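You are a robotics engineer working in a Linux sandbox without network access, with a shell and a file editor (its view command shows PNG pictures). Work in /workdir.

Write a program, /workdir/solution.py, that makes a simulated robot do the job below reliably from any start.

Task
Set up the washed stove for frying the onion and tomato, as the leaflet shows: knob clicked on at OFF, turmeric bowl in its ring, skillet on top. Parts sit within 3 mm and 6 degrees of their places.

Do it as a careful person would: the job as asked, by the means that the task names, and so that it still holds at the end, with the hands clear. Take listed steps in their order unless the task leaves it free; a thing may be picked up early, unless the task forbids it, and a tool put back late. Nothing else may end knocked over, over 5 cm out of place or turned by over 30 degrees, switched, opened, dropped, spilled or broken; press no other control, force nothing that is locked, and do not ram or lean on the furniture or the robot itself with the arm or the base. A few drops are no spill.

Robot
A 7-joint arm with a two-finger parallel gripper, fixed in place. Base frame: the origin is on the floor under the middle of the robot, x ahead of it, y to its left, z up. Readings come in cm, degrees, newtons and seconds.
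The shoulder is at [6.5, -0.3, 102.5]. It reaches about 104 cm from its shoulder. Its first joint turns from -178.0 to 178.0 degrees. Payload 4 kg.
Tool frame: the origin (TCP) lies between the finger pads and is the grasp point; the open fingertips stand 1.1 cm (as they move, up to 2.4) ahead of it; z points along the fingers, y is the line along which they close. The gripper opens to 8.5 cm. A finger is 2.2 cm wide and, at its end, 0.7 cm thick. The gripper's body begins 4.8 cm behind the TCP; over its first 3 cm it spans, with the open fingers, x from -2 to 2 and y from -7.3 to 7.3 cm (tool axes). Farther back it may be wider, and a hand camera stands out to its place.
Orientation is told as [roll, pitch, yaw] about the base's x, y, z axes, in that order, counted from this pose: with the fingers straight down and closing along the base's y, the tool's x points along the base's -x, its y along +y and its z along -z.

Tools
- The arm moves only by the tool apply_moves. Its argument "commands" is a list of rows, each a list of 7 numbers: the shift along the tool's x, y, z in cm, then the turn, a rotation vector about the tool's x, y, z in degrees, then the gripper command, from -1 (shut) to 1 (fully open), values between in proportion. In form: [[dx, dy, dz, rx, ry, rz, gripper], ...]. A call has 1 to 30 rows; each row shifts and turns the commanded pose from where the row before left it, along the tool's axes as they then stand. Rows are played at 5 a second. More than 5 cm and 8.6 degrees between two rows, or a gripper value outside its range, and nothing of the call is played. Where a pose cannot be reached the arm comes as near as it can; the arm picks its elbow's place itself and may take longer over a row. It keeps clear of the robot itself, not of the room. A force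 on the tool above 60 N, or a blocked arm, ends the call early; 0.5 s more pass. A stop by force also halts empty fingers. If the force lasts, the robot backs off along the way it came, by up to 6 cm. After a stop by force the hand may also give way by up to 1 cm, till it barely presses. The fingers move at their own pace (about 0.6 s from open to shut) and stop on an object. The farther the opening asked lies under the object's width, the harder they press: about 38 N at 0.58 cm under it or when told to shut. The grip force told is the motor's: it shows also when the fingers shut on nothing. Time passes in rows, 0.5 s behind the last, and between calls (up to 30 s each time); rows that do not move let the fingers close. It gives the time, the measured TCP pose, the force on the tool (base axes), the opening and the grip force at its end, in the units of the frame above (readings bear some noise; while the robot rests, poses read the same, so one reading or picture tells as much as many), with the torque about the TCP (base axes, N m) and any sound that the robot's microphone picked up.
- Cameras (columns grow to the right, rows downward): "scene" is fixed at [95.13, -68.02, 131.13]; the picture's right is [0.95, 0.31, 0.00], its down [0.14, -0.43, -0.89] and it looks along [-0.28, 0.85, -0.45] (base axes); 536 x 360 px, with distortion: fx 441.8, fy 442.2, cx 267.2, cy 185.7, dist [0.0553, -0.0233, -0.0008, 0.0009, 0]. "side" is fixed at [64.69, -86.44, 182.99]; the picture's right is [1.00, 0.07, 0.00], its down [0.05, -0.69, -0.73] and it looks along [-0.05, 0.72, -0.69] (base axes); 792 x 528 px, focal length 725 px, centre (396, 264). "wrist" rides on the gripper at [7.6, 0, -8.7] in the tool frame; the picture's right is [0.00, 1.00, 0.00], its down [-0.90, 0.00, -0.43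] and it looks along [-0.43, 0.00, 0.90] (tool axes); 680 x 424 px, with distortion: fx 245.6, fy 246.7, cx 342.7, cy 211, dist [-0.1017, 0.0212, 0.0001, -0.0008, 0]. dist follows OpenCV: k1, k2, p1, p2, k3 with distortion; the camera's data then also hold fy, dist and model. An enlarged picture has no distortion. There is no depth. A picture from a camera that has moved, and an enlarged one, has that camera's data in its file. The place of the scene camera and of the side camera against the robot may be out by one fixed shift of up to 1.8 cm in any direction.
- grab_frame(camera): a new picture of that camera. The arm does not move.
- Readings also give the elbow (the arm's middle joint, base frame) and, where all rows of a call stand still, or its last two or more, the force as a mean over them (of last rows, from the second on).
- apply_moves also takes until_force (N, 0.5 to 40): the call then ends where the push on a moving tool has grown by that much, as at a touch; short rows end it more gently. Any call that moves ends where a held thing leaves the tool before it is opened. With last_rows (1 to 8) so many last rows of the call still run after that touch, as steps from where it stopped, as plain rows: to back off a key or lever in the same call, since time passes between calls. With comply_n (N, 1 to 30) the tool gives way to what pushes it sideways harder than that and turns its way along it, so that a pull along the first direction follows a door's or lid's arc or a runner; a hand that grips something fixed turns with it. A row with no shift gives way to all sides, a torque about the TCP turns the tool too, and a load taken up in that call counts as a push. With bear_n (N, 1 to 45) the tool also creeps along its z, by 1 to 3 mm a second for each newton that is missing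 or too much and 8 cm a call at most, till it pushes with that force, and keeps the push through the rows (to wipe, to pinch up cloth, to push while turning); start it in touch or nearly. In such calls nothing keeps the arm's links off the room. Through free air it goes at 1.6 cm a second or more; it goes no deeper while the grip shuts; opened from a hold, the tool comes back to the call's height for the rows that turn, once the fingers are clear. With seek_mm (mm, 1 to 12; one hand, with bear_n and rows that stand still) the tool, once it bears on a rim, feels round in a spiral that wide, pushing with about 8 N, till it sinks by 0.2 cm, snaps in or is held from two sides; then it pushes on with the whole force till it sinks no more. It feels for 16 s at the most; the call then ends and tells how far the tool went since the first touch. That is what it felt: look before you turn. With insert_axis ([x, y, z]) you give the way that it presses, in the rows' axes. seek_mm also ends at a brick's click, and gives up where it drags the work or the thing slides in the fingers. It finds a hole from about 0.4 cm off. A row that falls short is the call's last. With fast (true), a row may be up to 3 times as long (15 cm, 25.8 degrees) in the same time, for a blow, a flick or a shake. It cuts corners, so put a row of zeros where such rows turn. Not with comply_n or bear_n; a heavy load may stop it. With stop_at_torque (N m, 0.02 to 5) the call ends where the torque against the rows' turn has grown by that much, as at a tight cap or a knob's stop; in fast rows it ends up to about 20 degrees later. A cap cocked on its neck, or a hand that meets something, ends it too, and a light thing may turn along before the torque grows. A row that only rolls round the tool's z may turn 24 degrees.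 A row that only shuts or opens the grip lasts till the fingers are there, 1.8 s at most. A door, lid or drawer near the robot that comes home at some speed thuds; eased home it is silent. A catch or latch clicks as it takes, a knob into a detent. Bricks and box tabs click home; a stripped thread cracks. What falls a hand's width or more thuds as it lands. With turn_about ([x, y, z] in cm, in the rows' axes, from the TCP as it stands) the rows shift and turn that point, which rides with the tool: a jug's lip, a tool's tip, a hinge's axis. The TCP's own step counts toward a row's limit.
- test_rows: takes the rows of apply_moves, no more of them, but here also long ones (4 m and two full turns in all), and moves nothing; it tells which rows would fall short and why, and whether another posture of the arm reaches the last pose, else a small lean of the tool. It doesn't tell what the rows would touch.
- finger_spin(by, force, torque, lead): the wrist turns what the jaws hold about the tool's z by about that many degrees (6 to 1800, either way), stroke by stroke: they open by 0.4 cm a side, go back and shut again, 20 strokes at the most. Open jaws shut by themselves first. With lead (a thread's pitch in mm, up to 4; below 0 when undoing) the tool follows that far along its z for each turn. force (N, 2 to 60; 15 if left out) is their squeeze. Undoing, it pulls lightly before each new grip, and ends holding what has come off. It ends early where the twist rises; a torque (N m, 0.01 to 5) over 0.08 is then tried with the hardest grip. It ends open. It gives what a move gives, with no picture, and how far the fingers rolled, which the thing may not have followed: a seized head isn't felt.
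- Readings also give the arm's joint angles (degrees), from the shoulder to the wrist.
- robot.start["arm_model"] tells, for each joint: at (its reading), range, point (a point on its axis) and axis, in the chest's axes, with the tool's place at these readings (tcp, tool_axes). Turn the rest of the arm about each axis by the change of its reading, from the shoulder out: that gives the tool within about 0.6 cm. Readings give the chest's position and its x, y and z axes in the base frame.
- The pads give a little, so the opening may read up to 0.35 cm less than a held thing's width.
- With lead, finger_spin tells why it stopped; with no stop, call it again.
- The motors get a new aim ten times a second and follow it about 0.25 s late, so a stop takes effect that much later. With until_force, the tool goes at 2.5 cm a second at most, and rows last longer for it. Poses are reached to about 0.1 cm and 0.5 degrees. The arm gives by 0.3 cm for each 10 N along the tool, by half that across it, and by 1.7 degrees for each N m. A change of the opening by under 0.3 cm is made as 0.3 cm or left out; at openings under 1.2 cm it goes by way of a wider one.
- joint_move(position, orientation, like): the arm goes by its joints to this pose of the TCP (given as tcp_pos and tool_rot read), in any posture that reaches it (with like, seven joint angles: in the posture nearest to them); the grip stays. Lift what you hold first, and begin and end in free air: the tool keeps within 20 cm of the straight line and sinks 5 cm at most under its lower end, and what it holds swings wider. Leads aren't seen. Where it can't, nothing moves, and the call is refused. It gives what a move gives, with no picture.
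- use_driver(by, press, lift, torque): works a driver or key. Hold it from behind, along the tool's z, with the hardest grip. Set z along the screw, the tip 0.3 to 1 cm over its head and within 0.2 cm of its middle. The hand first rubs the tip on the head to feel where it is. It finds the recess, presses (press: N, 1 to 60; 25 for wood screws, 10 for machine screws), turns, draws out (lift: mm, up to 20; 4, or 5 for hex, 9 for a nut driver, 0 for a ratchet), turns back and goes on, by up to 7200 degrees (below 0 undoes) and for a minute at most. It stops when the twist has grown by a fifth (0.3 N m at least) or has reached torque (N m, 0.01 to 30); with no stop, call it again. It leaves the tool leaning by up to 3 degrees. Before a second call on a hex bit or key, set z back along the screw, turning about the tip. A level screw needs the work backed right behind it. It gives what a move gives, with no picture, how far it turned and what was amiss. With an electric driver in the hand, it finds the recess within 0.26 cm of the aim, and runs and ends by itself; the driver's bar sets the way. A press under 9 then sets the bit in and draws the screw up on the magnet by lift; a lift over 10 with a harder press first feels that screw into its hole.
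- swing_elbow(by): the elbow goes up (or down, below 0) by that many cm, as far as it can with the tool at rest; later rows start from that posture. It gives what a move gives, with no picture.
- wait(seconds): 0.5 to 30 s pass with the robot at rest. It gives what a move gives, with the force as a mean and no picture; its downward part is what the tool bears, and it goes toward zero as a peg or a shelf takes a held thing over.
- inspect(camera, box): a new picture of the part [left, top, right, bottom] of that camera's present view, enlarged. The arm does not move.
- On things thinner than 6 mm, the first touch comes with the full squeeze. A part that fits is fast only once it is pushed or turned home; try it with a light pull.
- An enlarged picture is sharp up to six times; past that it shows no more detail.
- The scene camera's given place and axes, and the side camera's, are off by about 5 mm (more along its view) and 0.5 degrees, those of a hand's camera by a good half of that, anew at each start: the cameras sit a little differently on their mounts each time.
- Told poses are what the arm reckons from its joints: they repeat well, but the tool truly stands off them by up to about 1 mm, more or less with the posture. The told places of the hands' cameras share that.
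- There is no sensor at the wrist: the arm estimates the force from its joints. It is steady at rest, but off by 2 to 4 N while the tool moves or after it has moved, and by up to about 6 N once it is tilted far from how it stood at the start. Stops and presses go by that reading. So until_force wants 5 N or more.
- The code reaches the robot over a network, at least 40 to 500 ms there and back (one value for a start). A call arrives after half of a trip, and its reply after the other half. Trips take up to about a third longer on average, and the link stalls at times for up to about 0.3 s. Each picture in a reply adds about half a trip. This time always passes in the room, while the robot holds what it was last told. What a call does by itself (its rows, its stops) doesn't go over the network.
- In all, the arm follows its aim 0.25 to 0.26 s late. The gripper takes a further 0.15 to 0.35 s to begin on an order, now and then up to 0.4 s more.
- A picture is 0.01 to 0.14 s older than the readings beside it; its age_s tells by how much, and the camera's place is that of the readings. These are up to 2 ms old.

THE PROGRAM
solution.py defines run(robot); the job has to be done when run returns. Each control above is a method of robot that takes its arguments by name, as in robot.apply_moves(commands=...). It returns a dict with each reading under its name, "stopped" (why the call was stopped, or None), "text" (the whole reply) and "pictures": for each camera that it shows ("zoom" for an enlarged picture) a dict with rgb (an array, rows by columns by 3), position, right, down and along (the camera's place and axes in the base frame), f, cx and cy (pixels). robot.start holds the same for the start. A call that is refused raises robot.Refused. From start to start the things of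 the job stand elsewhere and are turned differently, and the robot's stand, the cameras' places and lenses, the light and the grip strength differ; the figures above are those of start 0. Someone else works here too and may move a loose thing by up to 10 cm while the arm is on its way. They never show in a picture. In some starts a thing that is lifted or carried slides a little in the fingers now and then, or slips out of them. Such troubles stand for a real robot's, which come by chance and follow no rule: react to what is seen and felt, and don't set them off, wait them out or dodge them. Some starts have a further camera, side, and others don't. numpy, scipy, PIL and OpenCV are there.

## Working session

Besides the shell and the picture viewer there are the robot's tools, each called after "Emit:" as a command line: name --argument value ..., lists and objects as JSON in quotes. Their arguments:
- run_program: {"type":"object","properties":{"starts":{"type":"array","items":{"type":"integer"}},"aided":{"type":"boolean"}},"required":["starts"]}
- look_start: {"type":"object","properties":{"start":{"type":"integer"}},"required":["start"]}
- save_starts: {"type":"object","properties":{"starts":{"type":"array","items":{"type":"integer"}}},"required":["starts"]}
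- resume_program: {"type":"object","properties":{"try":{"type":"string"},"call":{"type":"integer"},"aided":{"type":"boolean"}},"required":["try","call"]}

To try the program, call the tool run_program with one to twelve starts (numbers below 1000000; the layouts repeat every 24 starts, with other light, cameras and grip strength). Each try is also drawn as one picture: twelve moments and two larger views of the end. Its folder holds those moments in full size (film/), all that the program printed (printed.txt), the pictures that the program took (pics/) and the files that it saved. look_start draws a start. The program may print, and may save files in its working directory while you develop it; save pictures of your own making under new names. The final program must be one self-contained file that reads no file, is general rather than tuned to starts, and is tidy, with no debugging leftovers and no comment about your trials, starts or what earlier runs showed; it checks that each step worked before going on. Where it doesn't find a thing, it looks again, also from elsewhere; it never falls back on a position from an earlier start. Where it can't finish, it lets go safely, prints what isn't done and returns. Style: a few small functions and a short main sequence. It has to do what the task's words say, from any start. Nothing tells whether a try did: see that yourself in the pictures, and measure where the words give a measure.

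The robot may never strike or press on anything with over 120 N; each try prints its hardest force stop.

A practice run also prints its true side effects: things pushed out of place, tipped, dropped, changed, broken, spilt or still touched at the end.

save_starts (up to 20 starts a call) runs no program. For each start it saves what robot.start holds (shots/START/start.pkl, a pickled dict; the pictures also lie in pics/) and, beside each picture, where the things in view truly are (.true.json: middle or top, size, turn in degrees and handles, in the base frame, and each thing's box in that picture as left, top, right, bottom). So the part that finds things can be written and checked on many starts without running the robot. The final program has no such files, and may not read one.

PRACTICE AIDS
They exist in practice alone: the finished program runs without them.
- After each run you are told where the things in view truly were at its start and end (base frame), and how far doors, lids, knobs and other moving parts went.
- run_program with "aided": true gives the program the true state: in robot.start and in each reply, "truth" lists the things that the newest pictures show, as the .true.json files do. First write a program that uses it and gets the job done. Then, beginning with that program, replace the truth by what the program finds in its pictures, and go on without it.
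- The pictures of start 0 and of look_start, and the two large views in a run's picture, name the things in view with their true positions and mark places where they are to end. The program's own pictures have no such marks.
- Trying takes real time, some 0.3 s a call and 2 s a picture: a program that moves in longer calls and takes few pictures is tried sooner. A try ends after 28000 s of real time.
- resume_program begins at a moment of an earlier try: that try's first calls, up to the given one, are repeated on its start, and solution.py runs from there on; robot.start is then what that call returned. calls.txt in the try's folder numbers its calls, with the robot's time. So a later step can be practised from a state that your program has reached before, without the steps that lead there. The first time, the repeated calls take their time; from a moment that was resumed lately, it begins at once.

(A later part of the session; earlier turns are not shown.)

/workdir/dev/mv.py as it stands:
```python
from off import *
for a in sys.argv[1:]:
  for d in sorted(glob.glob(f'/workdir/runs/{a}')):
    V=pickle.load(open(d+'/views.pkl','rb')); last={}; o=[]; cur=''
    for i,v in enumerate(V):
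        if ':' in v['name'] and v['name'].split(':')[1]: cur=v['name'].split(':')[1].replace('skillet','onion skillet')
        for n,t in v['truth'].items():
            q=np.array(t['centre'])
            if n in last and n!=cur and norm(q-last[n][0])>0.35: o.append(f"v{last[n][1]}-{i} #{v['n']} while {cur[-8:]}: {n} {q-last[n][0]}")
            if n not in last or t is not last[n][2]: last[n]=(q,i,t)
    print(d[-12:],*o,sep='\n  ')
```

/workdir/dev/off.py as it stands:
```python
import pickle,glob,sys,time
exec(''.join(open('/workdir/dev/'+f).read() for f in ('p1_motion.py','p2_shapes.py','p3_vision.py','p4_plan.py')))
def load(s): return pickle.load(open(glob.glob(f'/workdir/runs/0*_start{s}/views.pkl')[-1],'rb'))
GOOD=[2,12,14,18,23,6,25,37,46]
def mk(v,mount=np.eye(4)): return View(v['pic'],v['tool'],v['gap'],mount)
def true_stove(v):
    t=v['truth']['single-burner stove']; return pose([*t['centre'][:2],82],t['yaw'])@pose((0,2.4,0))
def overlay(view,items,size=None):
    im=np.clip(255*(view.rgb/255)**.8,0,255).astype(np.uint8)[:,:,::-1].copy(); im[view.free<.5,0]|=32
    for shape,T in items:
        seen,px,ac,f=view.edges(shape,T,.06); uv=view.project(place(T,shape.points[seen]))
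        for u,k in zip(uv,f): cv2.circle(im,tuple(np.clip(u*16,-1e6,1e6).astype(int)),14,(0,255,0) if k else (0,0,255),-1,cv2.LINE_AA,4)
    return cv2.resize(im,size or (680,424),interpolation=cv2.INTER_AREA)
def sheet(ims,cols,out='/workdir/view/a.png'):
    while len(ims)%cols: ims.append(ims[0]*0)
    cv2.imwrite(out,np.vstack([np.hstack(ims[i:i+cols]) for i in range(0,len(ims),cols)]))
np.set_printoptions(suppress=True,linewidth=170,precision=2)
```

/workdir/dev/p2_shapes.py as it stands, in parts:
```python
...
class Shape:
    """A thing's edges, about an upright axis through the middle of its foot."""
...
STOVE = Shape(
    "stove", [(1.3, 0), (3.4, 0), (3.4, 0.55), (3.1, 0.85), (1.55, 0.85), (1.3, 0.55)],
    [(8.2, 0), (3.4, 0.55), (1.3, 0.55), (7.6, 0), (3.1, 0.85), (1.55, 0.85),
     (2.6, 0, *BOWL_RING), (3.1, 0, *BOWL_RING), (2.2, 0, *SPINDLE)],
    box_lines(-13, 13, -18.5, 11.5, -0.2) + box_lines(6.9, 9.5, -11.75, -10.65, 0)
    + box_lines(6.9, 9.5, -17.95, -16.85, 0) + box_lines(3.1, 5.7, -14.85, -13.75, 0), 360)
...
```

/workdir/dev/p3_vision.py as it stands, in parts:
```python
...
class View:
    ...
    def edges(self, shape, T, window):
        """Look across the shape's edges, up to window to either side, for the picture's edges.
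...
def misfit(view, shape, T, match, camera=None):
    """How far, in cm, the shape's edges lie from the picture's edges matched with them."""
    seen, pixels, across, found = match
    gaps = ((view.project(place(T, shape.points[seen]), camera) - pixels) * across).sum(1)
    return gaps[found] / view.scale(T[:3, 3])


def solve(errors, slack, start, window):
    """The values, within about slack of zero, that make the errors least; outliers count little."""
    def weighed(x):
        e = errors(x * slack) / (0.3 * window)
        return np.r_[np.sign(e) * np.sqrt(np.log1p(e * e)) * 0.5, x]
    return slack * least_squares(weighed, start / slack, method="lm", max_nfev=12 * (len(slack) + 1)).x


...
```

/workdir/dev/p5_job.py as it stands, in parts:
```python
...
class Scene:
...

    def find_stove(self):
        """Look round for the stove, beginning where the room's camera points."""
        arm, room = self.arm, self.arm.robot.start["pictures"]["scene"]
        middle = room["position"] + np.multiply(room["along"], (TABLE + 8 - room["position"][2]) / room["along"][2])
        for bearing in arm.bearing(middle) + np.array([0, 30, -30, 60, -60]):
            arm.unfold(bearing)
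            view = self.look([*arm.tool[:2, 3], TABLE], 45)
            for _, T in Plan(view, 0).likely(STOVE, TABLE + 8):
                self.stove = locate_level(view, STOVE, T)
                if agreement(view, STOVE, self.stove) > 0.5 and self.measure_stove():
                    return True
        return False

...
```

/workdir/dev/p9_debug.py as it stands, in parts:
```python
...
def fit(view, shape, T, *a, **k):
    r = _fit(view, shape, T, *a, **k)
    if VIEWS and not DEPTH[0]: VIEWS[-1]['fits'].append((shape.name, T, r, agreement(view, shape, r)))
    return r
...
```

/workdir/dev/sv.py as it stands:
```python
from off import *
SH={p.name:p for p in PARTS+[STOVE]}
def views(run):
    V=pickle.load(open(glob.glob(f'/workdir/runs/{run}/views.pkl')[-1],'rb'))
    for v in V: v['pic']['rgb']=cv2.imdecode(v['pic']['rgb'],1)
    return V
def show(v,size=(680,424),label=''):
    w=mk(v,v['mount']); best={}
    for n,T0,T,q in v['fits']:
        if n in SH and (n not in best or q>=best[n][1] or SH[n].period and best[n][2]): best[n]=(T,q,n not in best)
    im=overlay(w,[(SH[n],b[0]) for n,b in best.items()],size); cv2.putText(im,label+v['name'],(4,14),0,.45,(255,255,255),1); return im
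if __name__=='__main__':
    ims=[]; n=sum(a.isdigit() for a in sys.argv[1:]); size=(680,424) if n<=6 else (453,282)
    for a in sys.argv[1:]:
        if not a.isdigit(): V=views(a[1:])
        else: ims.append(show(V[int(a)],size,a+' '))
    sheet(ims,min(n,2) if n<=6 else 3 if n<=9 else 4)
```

Emit:
run_program --starts '[38,16,32,33,34,35,36,39,41,42,43,44]' --aided true

```text
start 38: the program ran to its end; ended at 536 s after 326 calls; force stops 0; side effects: none; picture: runs/026_start38/film.png
truly, at the start (base frame, cm): single-burner stove middle [52.2, 25.8, 78.6], turned -36.0 degrees; drip ring middle [72.0, -11.3, 74.7], turned 79.0 degrees; burner head middle [7.2, 53.7, 75.8], turned -35.0 degrees; flame ring middle [24.0, 43.4, 74.7], turned 40.0 degrees; flame spreader middle [23.7, 66.5, 74.8], turned -178.0 degrees; pronged stand middle [38.1, 57.2, 76.7], turned -130.0 degrees; turmeric bowl middle [57.5, -0.1, 75.3], turned -134.0 degrees; onion skillet middle [88.0, 9.9, 76.8], turned -42.0 degrees; gas knob middle [16.0, 47.4, 75.3], turned -175.0 degrees
truly, at the end (base frame, cm): single-burner stove middle [52.2, 25.8, 78.6], turned -36.0 degrees; drip ring middle [53.5, 27.7, 82.7], turned 149.0 degrees; burner head middle [53.5, 27.7, 82.4], turned -97.0 degrees; flame ring middle [53.5, 27.8, 84.4], turned 6.0 degrees; flame spreader middle [53.5, 27.8, 85.4], turned 135.0 degrees; pronged stand middle [53.6, 27.7, 84.7], turned 144.0 degrees; turmeric bowl middle [38.7, 21.2, 83.3], turned -83.0 degrees; onion skillet middle [59.3, 23.4, 90.3], turned -36.0 degrees; gas knob middle [51.8, 11.3, 83.5], turned -36.0 degrees
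The stove is set up.

start 16: the program ran to its end; ended at 580 s after 282 calls; force stops 0; side effects: none; picture: runs/026_start16/film.png
truly, at the start (base frame, cm): single-burner stove middle [61.6, 31.6, 78.6], turned -45.0 degrees; drip ring middle [88.8, -10.2, 74.7], turned 138.0 degrees; burner head middle [45.1, 41.8, 75.8], turned -124.0 degrees; flame ring middle [27.2, 41.1, 74.7], turned 134.0 degrees; flame spreader middle [35.4, 48.7, 74.8], turned 157.0 degrees; pronged stand middle [50.5, 63.2, 76.7], turned -124.0 degrees; turmeric bowl middle [71.5, 11.3, 75.3], turned 58.0 degrees; onion skillet middle [95.3, 16.5, 76.8], turned -39.0 degrees; gas knob middle [28.6, 53.6, 75.3], turned -105.0 degrees
truly, at the end (base frame, cm): single-burner stove middle [61.6, 31.6, 78.6], turned -45.0 degrees; drip ring middle [63.2, 33.3, 82.7], turned 140.0 degrees; burner head middle [63.3, 33.3, 82.4], turned 162.0 degrees; flame ring middle [63.3, 33.4, 84.4], turned 105.0 degrees; flame spreader middle [63.3, 33.4, 85.4], turned 135.0 degrees; pronged stand middle [63.3, 33.4, 84.7], turned -135.0 degrees; turmeric bowl middle [47.6, 29.3, 83.3], turned 84.0 degrees; onion skillet middle [68.4, 28.2, 90.3], turned -46.0 degrees; gas knob middle [59.0, 17.4, 83.5], turned -44.0 degrees
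The stove is set up.

start 32: the program ran to its end; ended at 966 s after 497 calls; force stops 0; side effects: none; picture: runs/026_start32/film.png
truly, at the start (base frame, cm): single-burner stove middle [66.1, 24.2, 78.6], turned -44.0 degrees; drip ring middle [83.7, -14.6, 74.7], turned -180.0 degrees; burner head middle [43.1, 28.6, 75.8], turned -68.0 degrees; flame ring middle [39.0, 37.3, 74.7], turned -46.0 degrees; flame spreader middle [32.2, 35.1, 74.8], turned -140.0 degrees; pronged stand middle [54.2, 50.7, 76.7], turned -54.0 degrees; turmeric bowl middle [75.8, 1.6, 75.3], turned -108.0 degrees; onion skillet middle [98.4, 2.4, 76.8], turned -45.0 degrees; gas knob middle [37.3, 61.3, 75.3], turned -115.0 degrees
truly, at the end (base frame, cm): single-burner stove middle [66.1, 24.2, 78.6], turned -44.0 degrees; drip ring middle [67.8, 26.0, 82.7], turned -113.0 degrees; burner head middle [67.8, 26.0, 82.4], turned -154.0 degrees; flame ring middle [67.8, 26.1, 84.4], turned -58.0 degrees; flame spreader middle [67.9, 26.0, 85.4], turned 177.0 degrees; pronged stand middle [67.9, 26.0, 84.7], turned -134.0 degrees; turmeric bowl middle [52.3, 21.6, 83.3], turned -76.0 degrees; onion skillet middle [72.9, 20.8, 90.3], turned -45.0 degrees; gas knob middle [63.8, 10.0, 83.5], turned -45.0 degrees
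The stove is set up.

start 33: the program ran to its end; ended at 1988 s after 668 calls; force stops 0; side effects: none; picture: runs/026_start33/film.png
truly, at the start (base frame, cm): single-burner stove middle [55.7, 27.6, 78.6], turned -44.0 degrees; drip ring middle [68.0, -4.8, 74.7], turned -46.0 degrees; burner head middle [31.7, 37.0, 75.8], turned -174.0 degrees; flame ring middle [23.3, 49.0, 74.7], turned 16.0 degrees; flame spreader middle [18.5, 36.3, 74.8], turned -137.0 degrees; pronged stand middle [40.6, 52.8, 76.7], turned -137.0 degrees; turmeric bowl middle [62.8, 7.7, 75.3], turned 37.0 degrees; onion skillet middle [86.3, 9.6, 76.8], turned -45.0 degrees; gas knob middle [20.1, 57.8, 75.3], turned -40.0 degrees
truly, at the end (base frame, cm): single-burner stove middle [55.7, 27.6, 78.6], turned -44.0 degrees; drip ring middle [57.4, 29.3, 82.7], turned -5.0 degrees; burner head middle [57.4, 29.3, 82.4], turned 152.0 degrees; flame ring middle [57.4, 29.3, 84.4], turned -68.0 degrees; flame spreader middle [18.5, 36.3, 74.8], turned -137.0 degrees; pronged stand middle [40.6, 52.8, 76.7], turned -137.0 degrees; turmeric bowl middle [62.8, 7.7, 75.3], turned 37.0 degrees; onion skillet middle [86.3, 9.6, 76.8], turned -45.0 degrees; gas knob middle [20.1, 57.8, 75.3], turned -40.0 degrees; leaflet middle [78.2, 50.9, 87.3], turned -48.0 degrees
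Not in place: flame ring, flame spreader, pronged stand, gas knob, turmeric bowl, skillet

start 34: the program ran to its end; ended at 527 s after 308 calls; force stops 0; side effects: none; picture: runs/026_start34/film.png
truly, at the start (base frame, cm): single-burner stove middle [65.5, 30.1, 78.6], turned -45.0 degrees; drip ring middle [86.2, -7.3, 74.7], turned -152.0 degrees; burner head middle [39.2, 34.3, 75.8], turned 158.0 degrees; flame ring middle [26.0, 43.4, 74.7], turned 38.0 degrees; flame spreader middle [34.4, 65.2, 74.8], turned 131.0 degrees; pronged stand middle [48.0, 46.6, 76.7], turned 132.0 degrees; turmeric bowl middle [77.3, 11.2, 75.3], turned -28.0 degrees; onion skillet middle [97.4, 12.9, 76.8], turned -44.0 degrees; gas knob middle [43.3, 62.0, 75.3], turned 56.0 degrees
truly, at the end (base frame, cm): single-burner stove middle [65.5, 30.2, 78.6], turned -45.0 degrees; drip ring middle [67.2, 31.9, 82.7], turned -137.0 degrees; burner head middle [67.2, 31.9, 82.4], turned 145.0 degrees; flame ring middle [67.2, 31.9, 84.4], turned 9.0 degrees; flame spreader middle [67.3, 31.9, 85.4], turned 97.0 degrees; pronged stand middle [67.2, 31.9, 84.7], turned 45.0 degrees; turmeric bowl middle [51.5, 27.8, 83.3], turned -9.0 degrees; onion skillet middle [72.3, 26.8, 90.3], turned -45.0 degrees; gas knob middle [62.9, 15.9, 83.5], turned -44.0 degrees
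The stove is set up.

start 35: the program ran to its end; ended at 506 s after 288 calls; force stops 0; side effects: none; picture: runs/026_start35/film.png
truly, at the start (base frame, cm): single-burner stove middle [56.9, 27.6, 78.6], turned -45.0 degrees; drip ring middle [77.5, -3.6, 74.7], turned 41.0 degrees; burner head middle [23.2, 54.7, 75.8], turned 41.0 degrees; flame ring middle [38.1, 36.9, 74.7], turned -24.0 degrees; flame spreader middle [15.3, 57.2, 74.8], turned -21.0 degrees; pronged stand middle [44.7, 58.3, 76.7], turned 152.0 degrees; turmeric bowl middle [67.6, 10.6, 75.3], turned -162.0 degrees; onion skillet middle [90.7, 13.0, 76.8], turned -41.0 degrees; gas knob middle [26.7, 64.7, 75.3], turned 77.0 degrees
truly, at the end (base frame, cm): single-burner stove middle [56.9, 27.6, 78.6], turned -45.0 degrees; drip ring middle [58.6, 29.3, 82.7], turned 68.0 degrees; burner head middle [58.6, 29.3, 82.4], turned 0.0 degrees; flame ring middle [58.6, 29.4, 84.4], turned -107.0 degrees; flame spreader middle [58.6, 29.4, 85.4], turned -51.0 degrees; pronged stand middle [58.6, 29.3, 84.7], turned 135.0 degrees; turmeric bowl middle [42.9, 25.2, 83.3], turned -102.0 degrees; onion skillet middle [63.5, 24.0, 90.3], turned -46.0 degrees; gas knob middle [54.2, 13.4, 83.5], turned -46.0 degrees
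The stove is set up.

start 36: the program ran to its end; ended at 461 s after 265 calls; force stops 0; side effects: none; picture: runs/026_start36/film.png
truly, at the start (base frame, cm): single-burner stove middle [59.0, 31.6, 78.6], turned -44.0 degrees; drip ring middle [80.0, -5.0, 74.7], turned -135.0 degrees; burner head middle [38.1, 37.3, 75.8], turned -146.0 degrees; flame ring middle [23.4, 42.3, 74.7], turned -159.0 degrees; flame spreader middle [23.0, 61.3, 74.8], turned -27.0 degrees; pronged stand middle [42.8, 54.3, 76.7], turned -35.0 degrees; turmeric bowl middle [71.2, 6.9, 75.3], turned -171.0 degrees; onion skillet middle [95.8, 17.2, 76.8], turned 38.0 degrees; gas knob middle [14.3, 53.6, 75.3], turned 38.0 degrees
truly, at the end (base frame, cm): single-burner stove middle [59.0, 31.6, 78.6], turned -44.0 degrees; drip ring middle [60.7, 33.4, 82.7], turned -117.0 degrees; burner head middle [60.7, 33.3, 82.4], turned 140.0 degrees; flame ring middle [60.7, 33.4, 84.4], turned 157.0 degrees; flame spreader middle [60.8, 33.4, 85.4], turned -66.0 degrees; pronged stand middle [60.6, 33.3, 84.7], turned -134.0 degrees; turmeric bowl middle [45.1, 28.9, 83.3], turned -140.0 degrees; onion skillet middle [65.9, 28.2, 90.3], turned -44.0 degrees; gas knob middle [56.6, 17.3, 83.5], turned -44.0 degrees
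The stove is set up.

start 39: the program ran to its end; ended at 476 s after 289 calls; force stops 0; side effects: none; picture: runs/026_start39/film.png
truly, at the start (base frame, cm): single-burner stove middle [59.3, 23.2, 78.6], turned -45.0 degrees; drip ring middle [74.4, -11.8, 74.7], turned 150.0 degrees; burner head middle [36.7, 28.2, 75.8], turned 27.0 degrees; flame ring middle [32.4, 37.1, 74.7], turned -2.0 degrees; flame spreader middle [21.7, 43.8, 74.8], turned 133.0 degrees; pronged stand middle [46.8, 50.4, 76.7], turned -73.0 degrees; turmeric bowl middle [63.5, -1.0, 75.3], turned -54.0 degrees; onion skillet middle [90.3, 6.9, 76.8], turned -38.0 degrees; gas knob middle [24.9, 51.3, 75.3], turned 174.0 degrees
truly, at the end (base frame, cm): single-burner stove middle [59.3, 23.2, 78.6], turned -45.0 degrees; drip ring middle [61.1, 24.9, 82.7], turned 167.0 degrees; burner head middle [61.0, 24.9, 82.4], turned 57.0 degrees; flame ring middle [61.1, 24.9, 84.4], turned -38.0 degrees; flame spreader middle [61.1, 24.9, 85.4], turned 89.0 degrees; pronged stand middle [61.0, 24.8, 84.7], turned -135.0 degrees; turmeric bowl middle [45.4, 20.9, 83.3], turned -3.0 degrees; onion skillet middle [66.1, 19.9, 90.3], turned -45.0 degrees; gas knob middle [56.7, 9.0, 83.5], turned -46.0 degrees
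The stove is set up.

start 41: the program ran to its end; ended at 469 s after 295 calls; force stops 0; side effects: none; picture: runs/026_start41/film.png
truly, at the start (base frame, cm): single-burner stove middle [59.5, 24.1, 78.6], turned -44.0 degrees; drip ring middle [79.1, -12.0, 74.7], turned 136.0 degrees; burner head middle [27.4, 32.8, 75.8], turned 62.0 degrees; flame ring middle [36.0, 37.0, 74.7], turned -148.0 degrees; flame spreader middle [28.2, 49.6, 74.8], turned -72.0 degrees; pronged stand middle [47.6, 48.7, 76.7], turned -124.0 degrees; turmeric bowl middle [67.3, 3.4, 75.3], turned 176.0 degrees; onion skillet middle [91.9, 2.2, 76.8], turned -45.0 degrees; gas knob middle [34.3, 60.8, 75.3], turned -24.0 degrees
truly, at the end (base frame, cm): single-burner stove middle [59.5, 24.1, 78.6], turned -44.0 degrees; drip ring middle [61.2, 25.8, 82.7], turned -161.0 degrees; burner head middle [61.2, 25.8, 82.4], turned 33.0 degrees; flame ring middle [61.3, 25.9, 84.4], turned -162.0 degrees; flame spreader middle [61.3, 25.9, 85.4], turned -104.0 degrees; pronged stand middle [61.2, 25.8, 84.7], turned 136.0 degrees; turmeric bowl middle [45.6, 21.5, 83.3], turned -138.0 degrees; onion skillet middle [66.5, 20.9, 90.3], turned -44.0 degrees; gas knob middle [57.2, 9.9, 83.5], turned -45.0 degrees
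The stove is set up.

start 42: the program ran to its end; ended at 584 s after 360 calls; force stops 0; side effects: none; picture: runs/026_start42/film.png
truly, at the start (base frame, cm): single-burner stove middle [55.1, 37.3, 78.6], turned -39.0 degrees; drip ring middle [75.3, -0.4, 74.7], turned -5.0 degrees; burner head middle [30.4, 41.6, 75.8], turned -133.0 degrees; flame ring middle [21.5, 52.0, 74.7], turned -121.0 degrees; flame spreader middle [41.3, 78.4, 74.8], turned 166.0 degrees; pronged stand middle [40.3, 59.8, 76.7], turned -45.0 degrees; turmeric bowl middle [62.9, 17.0, 75.3], turned 46.0 degrees; onion skillet middle [89.3, 19.3, 76.8], turned -38.0 degrees; gas knob middle [24.7, 63.5, 75.3], turned -78.0 degrees
truly, at the end (base frame, cm): single-burner stove middle [55.0, 37.2, 78.6], turned -39.0 degrees; drip ring middle [56.6, 39.1, 82.7], turned 17.0 degrees; burner head middle [56.5, 39.1, 82.4], turned -152.0 degrees; flame ring middle [56.5, 39.2, 84.4], turned -163.0 degrees; flame spreader middle [56.4, 39.2, 85.4], turned -75.0 degrees; pronged stand middle [56.6, 39.0, 84.7], turned -130.0 degrees; turmeric bowl middle [41.5, 33.6, 83.3], turned 128.0 degrees; onion skillet middle [62.2, 34.5, 90.3], turned -40.0 degrees; gas knob middle [53.9, 22.8, 83.5], turned -40.0 degrees
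The stove is set up.

start 43: the program ran to its end; ended at 451 s after 254 calls; force stops 0; side effects: none; picture: runs/026_start43/film.png
truly, at the start (base frame, cm): single-burner stove middle [62.8, 22.5, 78.6], turned -42.0 degrees; drip ring middle [86.5, -13.4, 74.7], turned -131.0 degrees; burner head middle [42.8, 30.1, 75.8], turned -69.0 degrees; flame ring middle [33.9, 35.5, 74.7], turned 161.0 degrees; flame spreader middle [32.3, 63.1, 74.8], turned -137.0 degrees; pronged stand middle [52.1, 49.6, 76.7], turned -59.0 degrees; turmeric bowl middle [74.8, -2.9, 75.3], turned 120.0 degrees; onion skillet middle [95.9, 6.9, 76.8], turned -44.0 degrees; gas knob middle [28.8, 50.8, 75.3], turned -106.0 degrees
truly, at the end (base frame, cm): single-burner stove middle [62.8, 22.5, 78.6], turned -42.0 degrees; drip ring middle [64.3, 24.2, 82.7], turned -71.0 degrees; burner head middle [64.4, 24.2, 82.4], turned -52.0 degrees; flame ring middle [64.5, 24.2, 84.4], turned 129.0 degrees; flame spreader middle [64.5, 24.1, 85.4], turned -177.0 degrees; pronged stand middle [64.3, 24.3, 84.7], turned -133.0 degrees; turmeric bowl middle [48.9, 19.6, 83.3], turned 150.0 degrees; onion skillet middle [69.8, 19.4, 90.3], turned -43.0 degrees; gas knob middle [60.8, 8.2, 83.5], turned -43.0 degrees
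The stove is set up.

start 44: the program ran to its end; ended at 406 s after 253 calls; force stops 0; side effects: none; picture: runs/026_start44/film.png
truly, at the start (base frame, cm): single-burner stove middle [57.9, 36.1, 78.6], turned -46.0 degrees; drip ring middle [78.2, 1.2, 74.7], turned 35.0 degrees; burner head middle [35.2, 44.6, 75.8], turned -13.0 degrees; flame ring middle [22.8, 53.9, 74.7], turned -89.0 degrees; flame spreader middle [44.6, 47.9, 74.8], turned 161.0 degrees; pronged stand middle [47.5, 64.9, 76.7], turned 50.0 degrees; turmeric bowl middle [63.0, 13.3, 75.3], turned -108.0 degrees; onion skillet middle [93.4, 17.0, 76.8], turned -40.0 degrees; gas knob middle [29.7, 63.9, 75.3], turned -128.0 degrees
truly, at the end (base frame, cm): single-burner stove middle [57.9, 36.1, 78.6], turned -46.0 degrees; drip ring middle [59.6, 37.8, 82.7], turned 60.0 degrees; burner head middle [59.6, 37.9, 82.4], turned -46.0 degrees; flame ring middle [59.6, 37.9, 84.4], turned -129.0 degrees; flame spreader middle [59.7, 37.9, 85.4], turned 55.0 degrees; pronged stand middle [59.7, 37.9, 84.7], turned -46.0 degrees; turmeric bowl middle [43.9, 33.9, 83.3], turned -49.0 degrees; onion skillet middle [64.7, 32.4, 90.3], turned -47.0 degrees; gas knob middle [55.1, 22.0, 83.5], turned -46.0 degrees
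The stove is set up.
```

```bash
cd /workdir/dev; cp ../solution.py sol_026.py; python3 sm.py 026 | sed 's/True err[^|]*//' | cut -c1-330; grep -h "carry False" ../runs/026*/log.txt; python3 lg.py 026_start33 | cut -c1-260 | head -12; python3 lg.py 026_start32 | cut -c1-200 | head -20; python3 mv.py '026*' | grep -v '^[a-z/]*026'
```

```text
026_start16: |dring 8/10 |head 4/0 |fring 7/10 |spre 4/10 |stan 8/14 |knob 13/2 |bowl 10/10 |skil CARRYFAIL#253 |skil 7/14 || calls 282 time 579.3
026_start32: |dring 5/9 |head CARRYFAIL#70 |head~ |head~ CARRYFAIL#143 |head~ |head~ J |head 3/9 |fring 8/18 |spre 5/16 |stan THUD CARRYFAIL#334 |stan CARRYFAIL#347 |stan 4/15 |knob CARRYFAIL#389 |knob 10/9 |bowl 10/16 |skil 11/0 || calls 497 time 965.8
026_start33: |dring 5/4 |head PICKFAIL |head 2/4 |fring CARRYFAIL#98 |fring CARRYFAIL#121 J || calls 668 time 1988.2
026_start34: |dring 5/10 |head feel 1/10 |fring 4/10 |spre 9/15 |stan 6/10 |knob~ |knob 16/9 |bowl 2/0 |skil CARRYFAIL#276 |skil 2/4 || calls 308 time 527.2
026_start35: |dring PICKFAIL |dring 1/0 |head feel 5/0 |fring 6/0 |spre CARRYFAIL#131 |spre 9/10 |stan 3/0 |knob 11/9 |bowl 6/0 |skil 14/16 || calls 288 time 506.0
026_start36: |dring 9/9 |head 5/4 |fring 5/4 |spre 7/9 |stan 11/8 |knob 13/5 |bowl 7/8 |skil 3/9 || calls 265 time 461.3
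026_start38: |dring J 8/12 |head PICKFAIL |head 5/4 |fring 8/12 |spre 15/12 |stan 10/4 |knob feel 10/7 |bowl NOT 24/16 |bowl 10/6 |skil CARRYFAIL#281 |skil CARRYFAIL#294 |skil 19/20 || calls 326 time 536.3
026_start39: |dring 4/10 |head 6/0 |fring 9/10 |spre 10/10 |stan 14/10 |knob~ |knob 10/2 |bowl 3/14 |skil 12/13 || calls 289 time 476.3
026_start41:  J|dring J 4/4 |head feel 5/4 |fring 9/13 |spre 9/16 |stan 6/4 |knob feel 18/9 |bowl 0/7 |skil NOT 21/24 |skil 8/16 || calls 295 time 468.9
026_start42: |dring 8/11 |head feel 5/11 |fring 10/7 |spre~ J |spre feel NOT 20/16 |spre feel NOT 22/12 |spre feel 18/17 |stan 8/11 |knob 12/2 |bowl 13/31 |skil 8/17 || calls 360 time 584.1
026_start43: |dring 9/13 |head 6/9 |fring 10/9 |spre 17/20 |stan 7/10 |knob 4/14 |bowl 9/24 |skil 9/11 || calls 254 time 450.8
026_start44: |dring 5/4 |head 5/13 |fring 6/13 |spre 5/16 |stan 15/15 |knob 13/9 |bowl 4/6 |skil 15/15 || calls 253 time 406.2
 #253 carry False gap 0.00 [27.23 10.05 -0.23]
 #70 carry False gap 0.00 [-19.57 -15.16 -1.05]
 #143 carry False gap 0.00 [-41.02 -12.05 -4.55]
 #334 carry False gap 0.00 [-25.4 8.56 1.35]
 #347 carry False gap 0.00 [-23.51 8.13 1.32]
 #389 carry False gap 0.00 [-20.07 -10.96 -6.69]
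 #98 carry False gap 0.00 [-19.16 -9.54 1. ]
 #121 carry False gap 0.00 [0.02 0.06 3.44]
 #276 carry False gap 0.00 [20.54 7.57 1.42]
 #131 carry False gap 0.00 [-20.45 -11.95 -6.43]
 #281 carry False gap 0.00 [28.83 4.72 -3.57]
 #294 carry False gap 0.00 [18.35 0.11 4.48]
 s s s s
#32 RING S tw 25>35 t 32 shut0.44 pick(v20 0.88) h.89 h.89 put0.25 SEATTrue s
#58 HEAD S tw 4>1 t 0 PICKFAIL(v28 0.22) s
#64 HEAD S tw 6>1 t 0 shut5.60 pick(v31 0.99) h.93 h.92 t put0.05 SEATTrue s
#90 RING S tw 4>1 t 0 shut5.80 pick(v39 0.94) SLIP CARRYFAIL s R(v44 0.95 1/0)
#104 RING S tw 55>1 t 0 shut5.64 pick(v45 0.92) SLIP CARRYFAIL s R(v50 0.95 1/0) R(v55 0.16 83/0) R(v58 0.26 97/0) R(v61 0.28 89/0) s s s R(v69 0.94 1/0) R(v74 0.21 117/0) R(v77 0.24 78/0) R(v80 0.28 95/0) s R(v85 0.93 1/0) R(v90 0.04 82/0) R(v93 0.28 89/0) R(
 s s s s
#33 RING S tw -18>13 t 32 shut0.41 pick(v21 0.95) h.88 h.86 put0.24 SEATTrue s
#61 HEAD S tw -38>-7 t 0 shut5.59 pick(v30 0.98) SLIP CARRYFAIL s R(v37 0.32 113/1) R(v42 0.91 179/1)
#78 HEAD ~ tw -9>-113 t 150 shut5.57 pick(v43 0.83) h.74 h.76 t put0.08 s R(v50 0.88 54/54)
#125 HEAD ~ tw 44>31 t 45 shut5.59 pick(v51 0.85) SLIP CARRYFAIL s R(v56 0.03 119/180) R(v61 0.93 180/180)
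#149 HEAD ~ tw 124>71 t 135 shut5.59 pick(v62 0.99) h.96 h.97 h.98 put0.04 s R(v69 0.89 55/54)
#197 HEAD ~ tw 69>31 t 45 shut5.59 pick(v70 0.84) J h.86 h.86 t put0.12 J s R(v77 0.83 0/0)
#229 HEAD S tw -3>-7 t 0 shut5.57 pick(v78 0.97) h.95 h.94 t put0.08 SEATTrue s
#267 RING S tw -4>8 t 0 shut5.81 pick(v86 0.92) h.91 h.93 put0.08 SEATTrue s
#297 SPRE S tw 7>-7 t 0 shut3.00 pick(v94 0.98) h.97 h1.00 put0.08 SEATTrue s
#326 STAN S tw 38>-24 t 0 shut0.41 pick(v102 0.93) SLIP CARRYFAIL s
#340 STAN S tw 38>-24 t 0 shut0.41 pick(v105 0.93) SLIP CARRYFAIL s
#353 STAN S tw 37>-24 t 0 shut0.41 pick(v108 0.93) h.89 h.86 t put0.06 SEATTrue s
#381 KNOB S tw -88>36 t 0 shut1.08 pick(v116 0.86) SLIP CARRYFAIL s R(v121 0.74 1/0)
#395 KNOB S tw -38>36 t 0 shut1.08 pick(v122 0.89) h.84 h.89 put0.04 SEATTrue s
#439 BOWL S tw -2>6 t 0 shut5.76 pick(v130 0.96) h.91 h.91 h.89 put0. SEATTrue s
#471 SKIL S tw 51>27 t 22 shut0.43 pick(v139 0.89) h.78 h.81 t put0.13 SEATTrue
```

```bash
cd /workdir/dev; cat > h6.py <<'E'
from sv import *
res={}
for d in sorted(glob.glob('/workdir/runs/026_*')):
    V=pickle.load(open(d+'/views.pkl','rb')); M=V[8]['mount']; S=V[8]['stove']
    vs=[v for v in V if v['name'].startswith('find_stove')][-6:-1]; W=[]
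    for v in vs:
        v['pic']['rgb']=cv2.imdecode(v['pic']['rgb'],1); w=mk(v,M); W.append((w,fit(w,STOVE,S,(.1,.1,.05,.1,.1,.2),(.15,.1,.06))))
    for ring in STOVE.rings:
        r,z,*c=ring; c=c or (0,0); sh=Shape('x',STOVE.section,[(r,z,*c)]); ms=[w.edges(sh,T,.15) for w,T in W]
        def err(x):
            s=replace(sh); s.points=(sh.points-(*c,z))*(1+x[3]/r)+(*c,z)+x[:3]
            return np.concatenate([misfit(w,s,T,m) for (w,T),m in zip(W,ms)])
        sh2=sh
        import copy
        def err(x):
            s=copy.copy(sh); s.points=(sh.points-(*c,z))*(1+x[3]/r)+(*c,z)+x[:3]
            return np.concatenate([misfit(w,s,T,m) for (w,T),m in zip(W,ms)])
        res.setdefault(ring,[]).append(solve(err,np.ones(4),np.zeros(4),.15))
for k,r in res.items(): print(k,np.median(r,0),np.std(r,0))
E
python3 h6.py; python3 - <<'E'
from sv import *
V=views('026_start42'); idx=[i for i,v in enumerate(V) if v['name'] in('offset:turmeric bowl','offset:gas knob')]
sheet([show(V[j],label=str(j)) for i in idx for j in (i-1,i)],2)
E
```

```text
(8.2, 0) [-0.    0.   -0.02  0.03] [0.   0.01 0.05 0.01]
(3.4, 0.55) [-0.01  0.   -0.03  0.01] [0.   0.01 0.02 0.01]
(1.3, 0.55) [ 0.   -0.02  0.01  0.05] [0.01 0.01 0.04 0.01]
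(7.6, 0) [ 0.   -0.02  0.04 -0.01] [0.   0.01 0.02 0.01]
(3.1, 0.85) [-0.   -0.01 -0.05 -0.  ] [0.   0.   0.02 0.  ]
(1.55, 0.85) [-0.    0.    0.03 -0.03] [0.01 0.01 0.02 0.01]
(2.6, 0, -8.2, -14.0) [ 0.    0.05  0.02 -0.  ] [0.01 0.02 0.04 0.01]
(3.1, 0, -8.2, -14.0) [-0.    0.05  0.02  0.01] [0.01 0.02 0.03 0.01]
(2.2, 0, 8.2, -14.3) [ 0.03 -0.    0.    0.02] [0.02 0.01 0.02 0.01]
```

View /workdir/view/a.png

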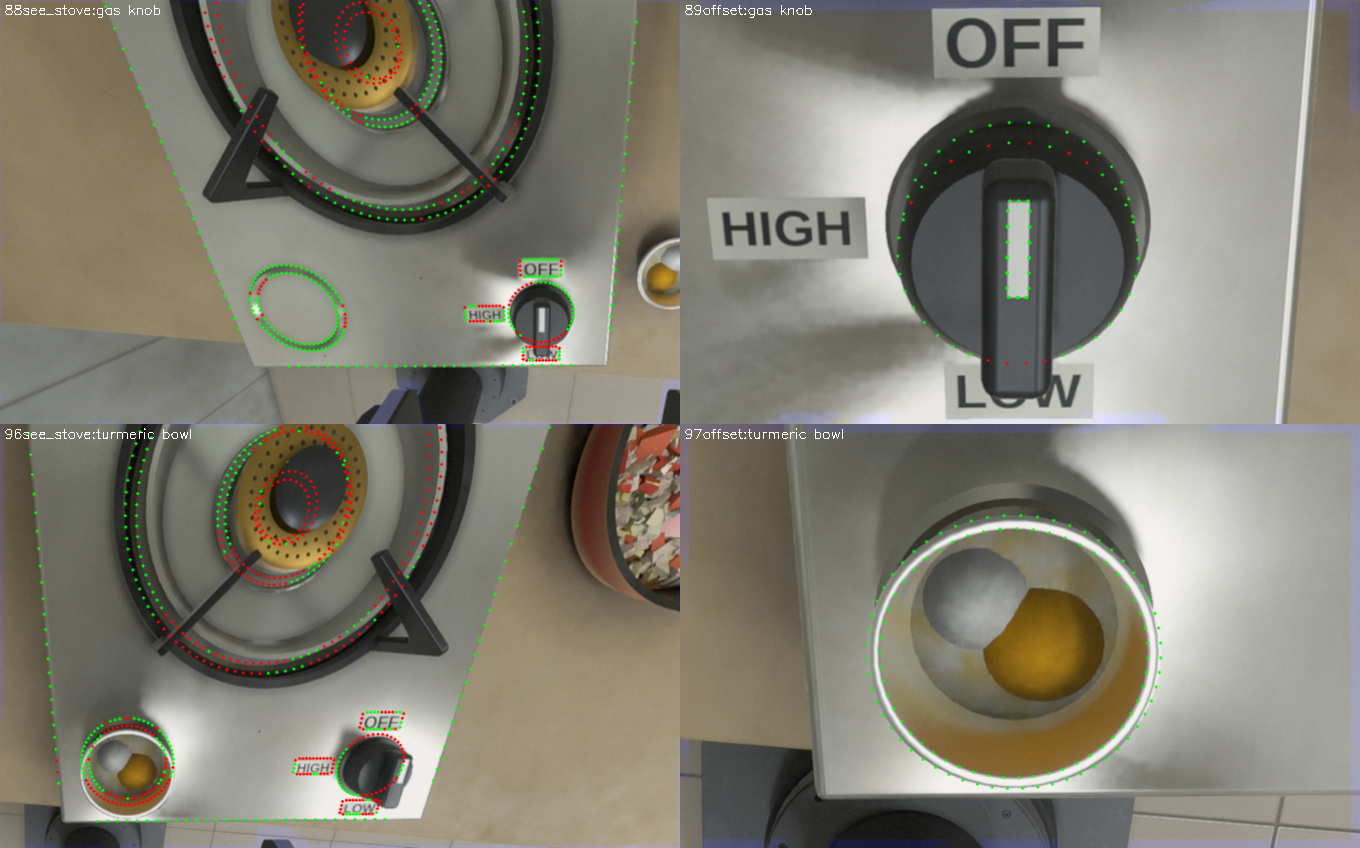

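```bash
cd /workdir/dev; wc -l p*.py; cat mk.sh; cat ed.py; cat p1_motion.py
```

```text
  226 p1_motion.py
  206 p2_shapes.py
  309 p3_vision.py
  123 p4_plan.py
  389 p5_job.py
   49 p8_drop.py
   34 p8_flip.py
   32 p8_skil.py
   99 p9_debug.py
 1467 total
cd /workdir/dev; cat p1_motion.py p2_shapes.py p3_vision.py p4_plan.py p5_job.py $1 > ../solution.py; python3 -c "import sys; sys.path.insert(0,'/workdir'); import solution"; wc -l ../solution.py
def sub(f,a,b):
    s=open(f).read(); assert s.count(a)==1,(f,a,s.count(a)); open(f,'w').write(s.replace(a,b))
def cut(f,a,b,new):
    s=open(f).read(); assert s.count(a)==1,(f,a,s.count(a)); i=s.index(a); j=s.index(b,i+1) if b else len(s); open(f,'w').write(s[:i]+new+s[j:])
P1,P2,P3,P4,P5,P9='p1_motion.py p2_shapes.py p3_vision.py p4_plan.py p5_job.py p9_debug.py'.split()
"""Set the washed stove up as its leaflet shows.

Order: drip ring, burner head, flame ring, flame spreader, pronged stand, knob, bowl, skillet.
Each part is found with the hand camera by fitting its edges, gripped, measured again in the
fingers, put on its seat and checked there.  Lengths are in cm, angles in degrees, and a pose
is a 4 x 4 matrix in the base frame.
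"""
from dataclasses import dataclass, field, replace

import cv2
import numpy as np
from scipy.optimize import least_squares
from scipy.signal import fftconvolve
from scipy.spatial.transform import Rotation


# ---------------------------------------------------------------- poses

def pose(at=(0, 0, 0), yaw=0.0, lean=(0, 0)):
    """The pose at a point, leaning by a level rotation vector and then turned by yaw."""
    T = np.eye(4)
    T[:3, :3] = (Rotation.from_rotvec([0, 0, yaw], degrees=True)
                 * Rotation.from_rotvec([*lean, 0], degrees=True)).as_matrix()
    T[:3, 3] = at
    return T


def angles(T):
    """The yaw and lean of a pose."""
    turn = Rotation.from_matrix(T[:3, :3])
    _, _, z, w = turn.as_quat()
    yaw = wrap(np.degrees(2 * np.arctan2(z, w)))
    rest = Rotation.from_rotvec([0, 0, -yaw], degrees=True) * turn
    return yaw, rest.as_rotvec(degrees=True)[:2]


def leaning(T):
    return np.degrees(np.arccos(np.clip(T[2, 2], -1, 1)))


def wrap(angle, period=360):
    return (angle + period / 2) % period - period / 2


def place(T, points):
    """Points brought to a pose, or to each of a stack of poses."""
    return np.asarray(points, float) @ np.swapaxes(T[..., :3, :3], -1, -2) + (T[:3, 3] if T.ndim == 2 else T[:, None, :3, 3])


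def shifted(T, by):
    return pose(by) @ T


def nudge(step):
    """The pose of a step, or of each of some steps: a shift and a rotation vector."""
    step = np.array(step, float)
    T = np.zeros((*step.shape[:-1], 4, 4))
    T[..., :3, :3] = Rotation.from_rotvec(step[..., 3:], degrees=True).as_matrix()
    T[..., :3, 3], T[..., 3, 3] = step[..., :3], 1
    return T


def step_of(T):
    return np.r_[T[:3, 3], Rotation.from_matrix(T[:3, :3]).as_rotvec(degrees=True)]


inv, norm = np.linalg.inv, np.linalg.norm
DOWN = np.diag([1.0, -1, -1, 1])    # fingers down, camera on the +x side


def tool_on(course):
    """The tool's pose for a position, yaw and lean."""
    return pose(course[:3], course[3], course[4:]) @ DOWN


# ---------------------------------------------------------------- arm

UPPER_ARM, FOREARM = 42.1, 31.4
WRIST = 30.95       # from the wrist's centre to the TCP
REACH = 72.2        # from the shoulder to the wrist's centre, elbow still a little bent
BEND = 109          # of the wrist, a little short of its stop
CLEAR = 97          # the empty hand travels with its TCP this high
OPEN = 8.5
STILL = np.zeros(6)
TOLD_ZERO = np.diag([-1.0, 1, -1])      # the tool's axes when tool_rot reads zero
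CAMERA = np.array([[0, -0.903, -0.430, 7.6], [1, 0, 0, 0], [0, -0.430, 0.903, -8.7], [0, 0, 0, 1]])
CAMERA_LEAN = 25.5  # the hand leans this much when its camera looks straight down


def finger_tip(gap):
    """How far the fingertips stand ahead of the TCP at this opening."""
    return np.sqrt(5.75 ** 2 - (gap / 2 - 0.55) ** 2) - 3.3


class Arm:
    """Moves the tool from its measured pose."""

    def __init__(self, robot):
        self.robot, self.grip, self.snapped = robot, 1.0, False
        self.shoulder = np.add(robot.start["chest position"], robot.start["arm_model"]["point"][1])
        self.read(robot.start)

    def read(self, reply):
        self.reply, self.gap, self.joints = reply, reply["finger_gap"], reply["joint angles"]
        self.snapped |= any(sound in str(reply.get("heard")) for sound in ("snap", "click"))
        self.tool = pose(reply["tcp_pos"])
        self.tool[:3, :3] = Rotation.from_euler("xyz", reply["tool_rot"], degrees=True).as_matrix() @ TOLD_ZERO
        return reply

    def bearing(self, point):
        return np.degrees(np.arctan2(point[..., 1] - self.shoulder[1], point[..., 0] - self.shoulder[0]))

    def stretch(self, T):
        return norm(T[..., :3, 3] - WRIST * T[..., :3, 2] - self.shoulder, axis=-1)

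    def twist(self, T):
        """How far the hand is turned from its middle position, camera outward."""
        turn = np.arctan2(T[..., 1, 0] + T[..., 0, 1], T[..., 0, 0] - T[..., 1, 1])
        return wrap(np.degrees(turn) - self.bearing(T[..., :3, 3] - WRIST * T[..., :3, 2]))

    def wrist_joints(self, tools):
        """The angles of the last three joints at some tool poses, with the elbow up."""
        x, y, z = (tools[:, :3, 3] - WRIST * tools[:, :3, 2] - self.shoulder).T
        span = self.stretch(tools)
        fold = np.arccos(np.clip((FOREARM ** 2 + span ** 2 - UPPER_ARM ** 2) / (2 * FOREARM * span), -1, 1))
        forearm = Rotation.from_euler("ZY", np.c_[np.arctan2(y, x), np.arccos(z / span) + fold])
        roll, bend, turn = (forearm.inv() * Rotation.from_matrix(tools[:, :3, :3])).as_euler("ZYZ", degrees=True).T
        return -roll, bend, wrap(180 - turn)

    def drawn_in(self, T, strain=0):
        """The pose, shifted level to or from the shoulder by as little as the joints require."""
        out = (place(T, (0, 0, -WRIST)) - self.shoulder) * (1, 1, 0)
        shifts = max(24 - norm(out), 0) - np.arange(0, 40, 0.25)
        tools = nudge(np.outer(shifts, np.r_[out / norm(out), 0, 0, 0])) @ T
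        able = (self.stretch(tools) < REACH + strain) & (self.wrist_joints(tools)[1] < BEND + 4 * strain)
        return tools[np.argmax(able)]

    def course(self, T, near=0):
        """Position, yaw and lean of a tool pose; the yaw is counted so that the wrist can follow it."""
        twist = near + wrap(self.twist(T) - near)
        return np.r_[T[:3, 3], self.bearing(place(T, (0, 0, -WRIST))) + twist, angles(T @ DOWN)[1]]

    def rows(self, goals, speed):
        """Rows along straight legs through the goals, easing in and out of each."""
        rows, here, a = [], self.tool, self.course(self.tool, self.joints[4] + self.joints[6])
        for b in map(self.course, goals):
            way = b - a
            count = int(np.ceil(max(norm(way[:3]) / (speed / 5), (abs(way[3]) + norm(way[4:])) / min(8, speed / 2), 1)))
            pace = np.r_[0.3, 0.7, np.ones(count - 2), 0.7, 0.3] if count > 2 else np.ones(count)
            for q in a + np.outer(np.cumsum(pace) / pace.sum(), way):
                there = self.drawn_in(tool_on(q), strain=0.8)
                step = step_of(inv(here) @ there)
                for share in range(int(max(norm(step[:3]) / 4.9, norm(step[3:]) / 8.4)) + 1, 0, -1):
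                    rows.append(step_of(inv(here) @ there) / share)
                    here = here @ nudge(rows[-1])
            a = b
        return rows

    def move(self, *goals, speed=20, touch=None):
        """Go through the goals; False if the arm was stopped or fell short."""
        rows = self.rows(goals, speed) + [STILL]
        guard = {"until_force": touch} if touch else {}
        for i in range(0, len(rows), 30):
            reply = self.play(rows[i:i + 30], **guard)
            if reply["stopped"] or "out of reach" in reply["text"]:
                self.rest()
                return False
        if self.miss(goals[-1]) > 0.3:
            self.rest()
        return self.miss(goals[-1]) < 1.0

    def travel(self, goal, gap=OPEN):
        """Take the empty hand to the goal over the top of everything, opening it to gap on the way."""
        height = CLEAR + 4 * (max(leaning(self.tool @ DOWN), leaning(goal @ DOWN)) > 50)
        up, over = (self.drawn_in(shifted(T, (0, 0, max(height - T[2, 3], 0)))) for T in (self.tool, goal))
        if self.miss(up) > 1:
            self.move(up, speed=24)
        if abs(self.joints[4]) > 110:
            self.unfold(self.bearing(self.tool[:3, 3]))
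        self.grip = 2 * gap / OPEN - 1
        return self.move(over, goal, speed=24)

    def play(self, rows, **options):
        """Play rows of steps with the grip as it is."""
        commands = [[*map(float, row), self.grip] for row in rows]
        return self.read(self.robot.apply_moves(commands=commands, **options))

    def feel_in(self):
        """Bear down lightly and feel round till the held part sinks into its seat."""
        self.play([STILL] * 10, bear_n=10, seek_mm=3, insert_axis=(-self.tool[2, :3]).tolist())

    def press(self, force):
        """Push along the fingers, up to this force, till something snaps home; then take the push off."""
        start, depth, step = self.tool, 0, np.array([0, 0, 0.1, 0, 0, 0])
        while not self.snapped and self.reply["ft_force"][2] < force and depth < 5:
            self.play([step, step, STILL])
            depth += 2 * step[2]
        self.play([step / step[2] * ((inv(start) @ self.tool)[2, 3] - depth) / 5] * 5 + [STILL])

    def unfold(self, bearing):
        """Hold the camera high over the table on this bearing, with the elbow up and the wrist untwisted."""
        goal = pose(self.shoulder, bearing) @ pose((47, 0, 10.5), lean=(0, -CAMERA_LEAN)) @ DOWN
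        turn = Rotation.from_matrix(goal[:3, :3] @ TOLD_ZERO).as_euler("xyz", degrees=True)
        self.move(shifted(self.tool, goal[:3, 3] - self.tool[:3, 3]), speed=24)
        try:
            self.read(self.robot.joint_move(position=goal[:3, 3].tolist(), orientation=turn.tolist(),
                                            like=[float(bearing), 10, 0, 95, 0, 50, 0]))
        except self.robot.Refused:
            self.move(goal)

    def miss(self, goal):
        step = step_of(inv(self.tool) @ goal)
        return max(norm(step[:3]), norm(step[3:]) / 5)

    def settle(self, goal):
        """Take out what a move has left of the way to the goal."""
        for _ in range(2):
            if self.miss(goal) > 0.06:
                self.move(goal, speed=5)

    def rest(self):
        return self.read(self.robot.wait(seconds=0.5))

    def jaws(self, gap):
        self.grip = float(np.clip(2 * gap / OPEN - 1, -1, 1))
        self.play([STILL])
```

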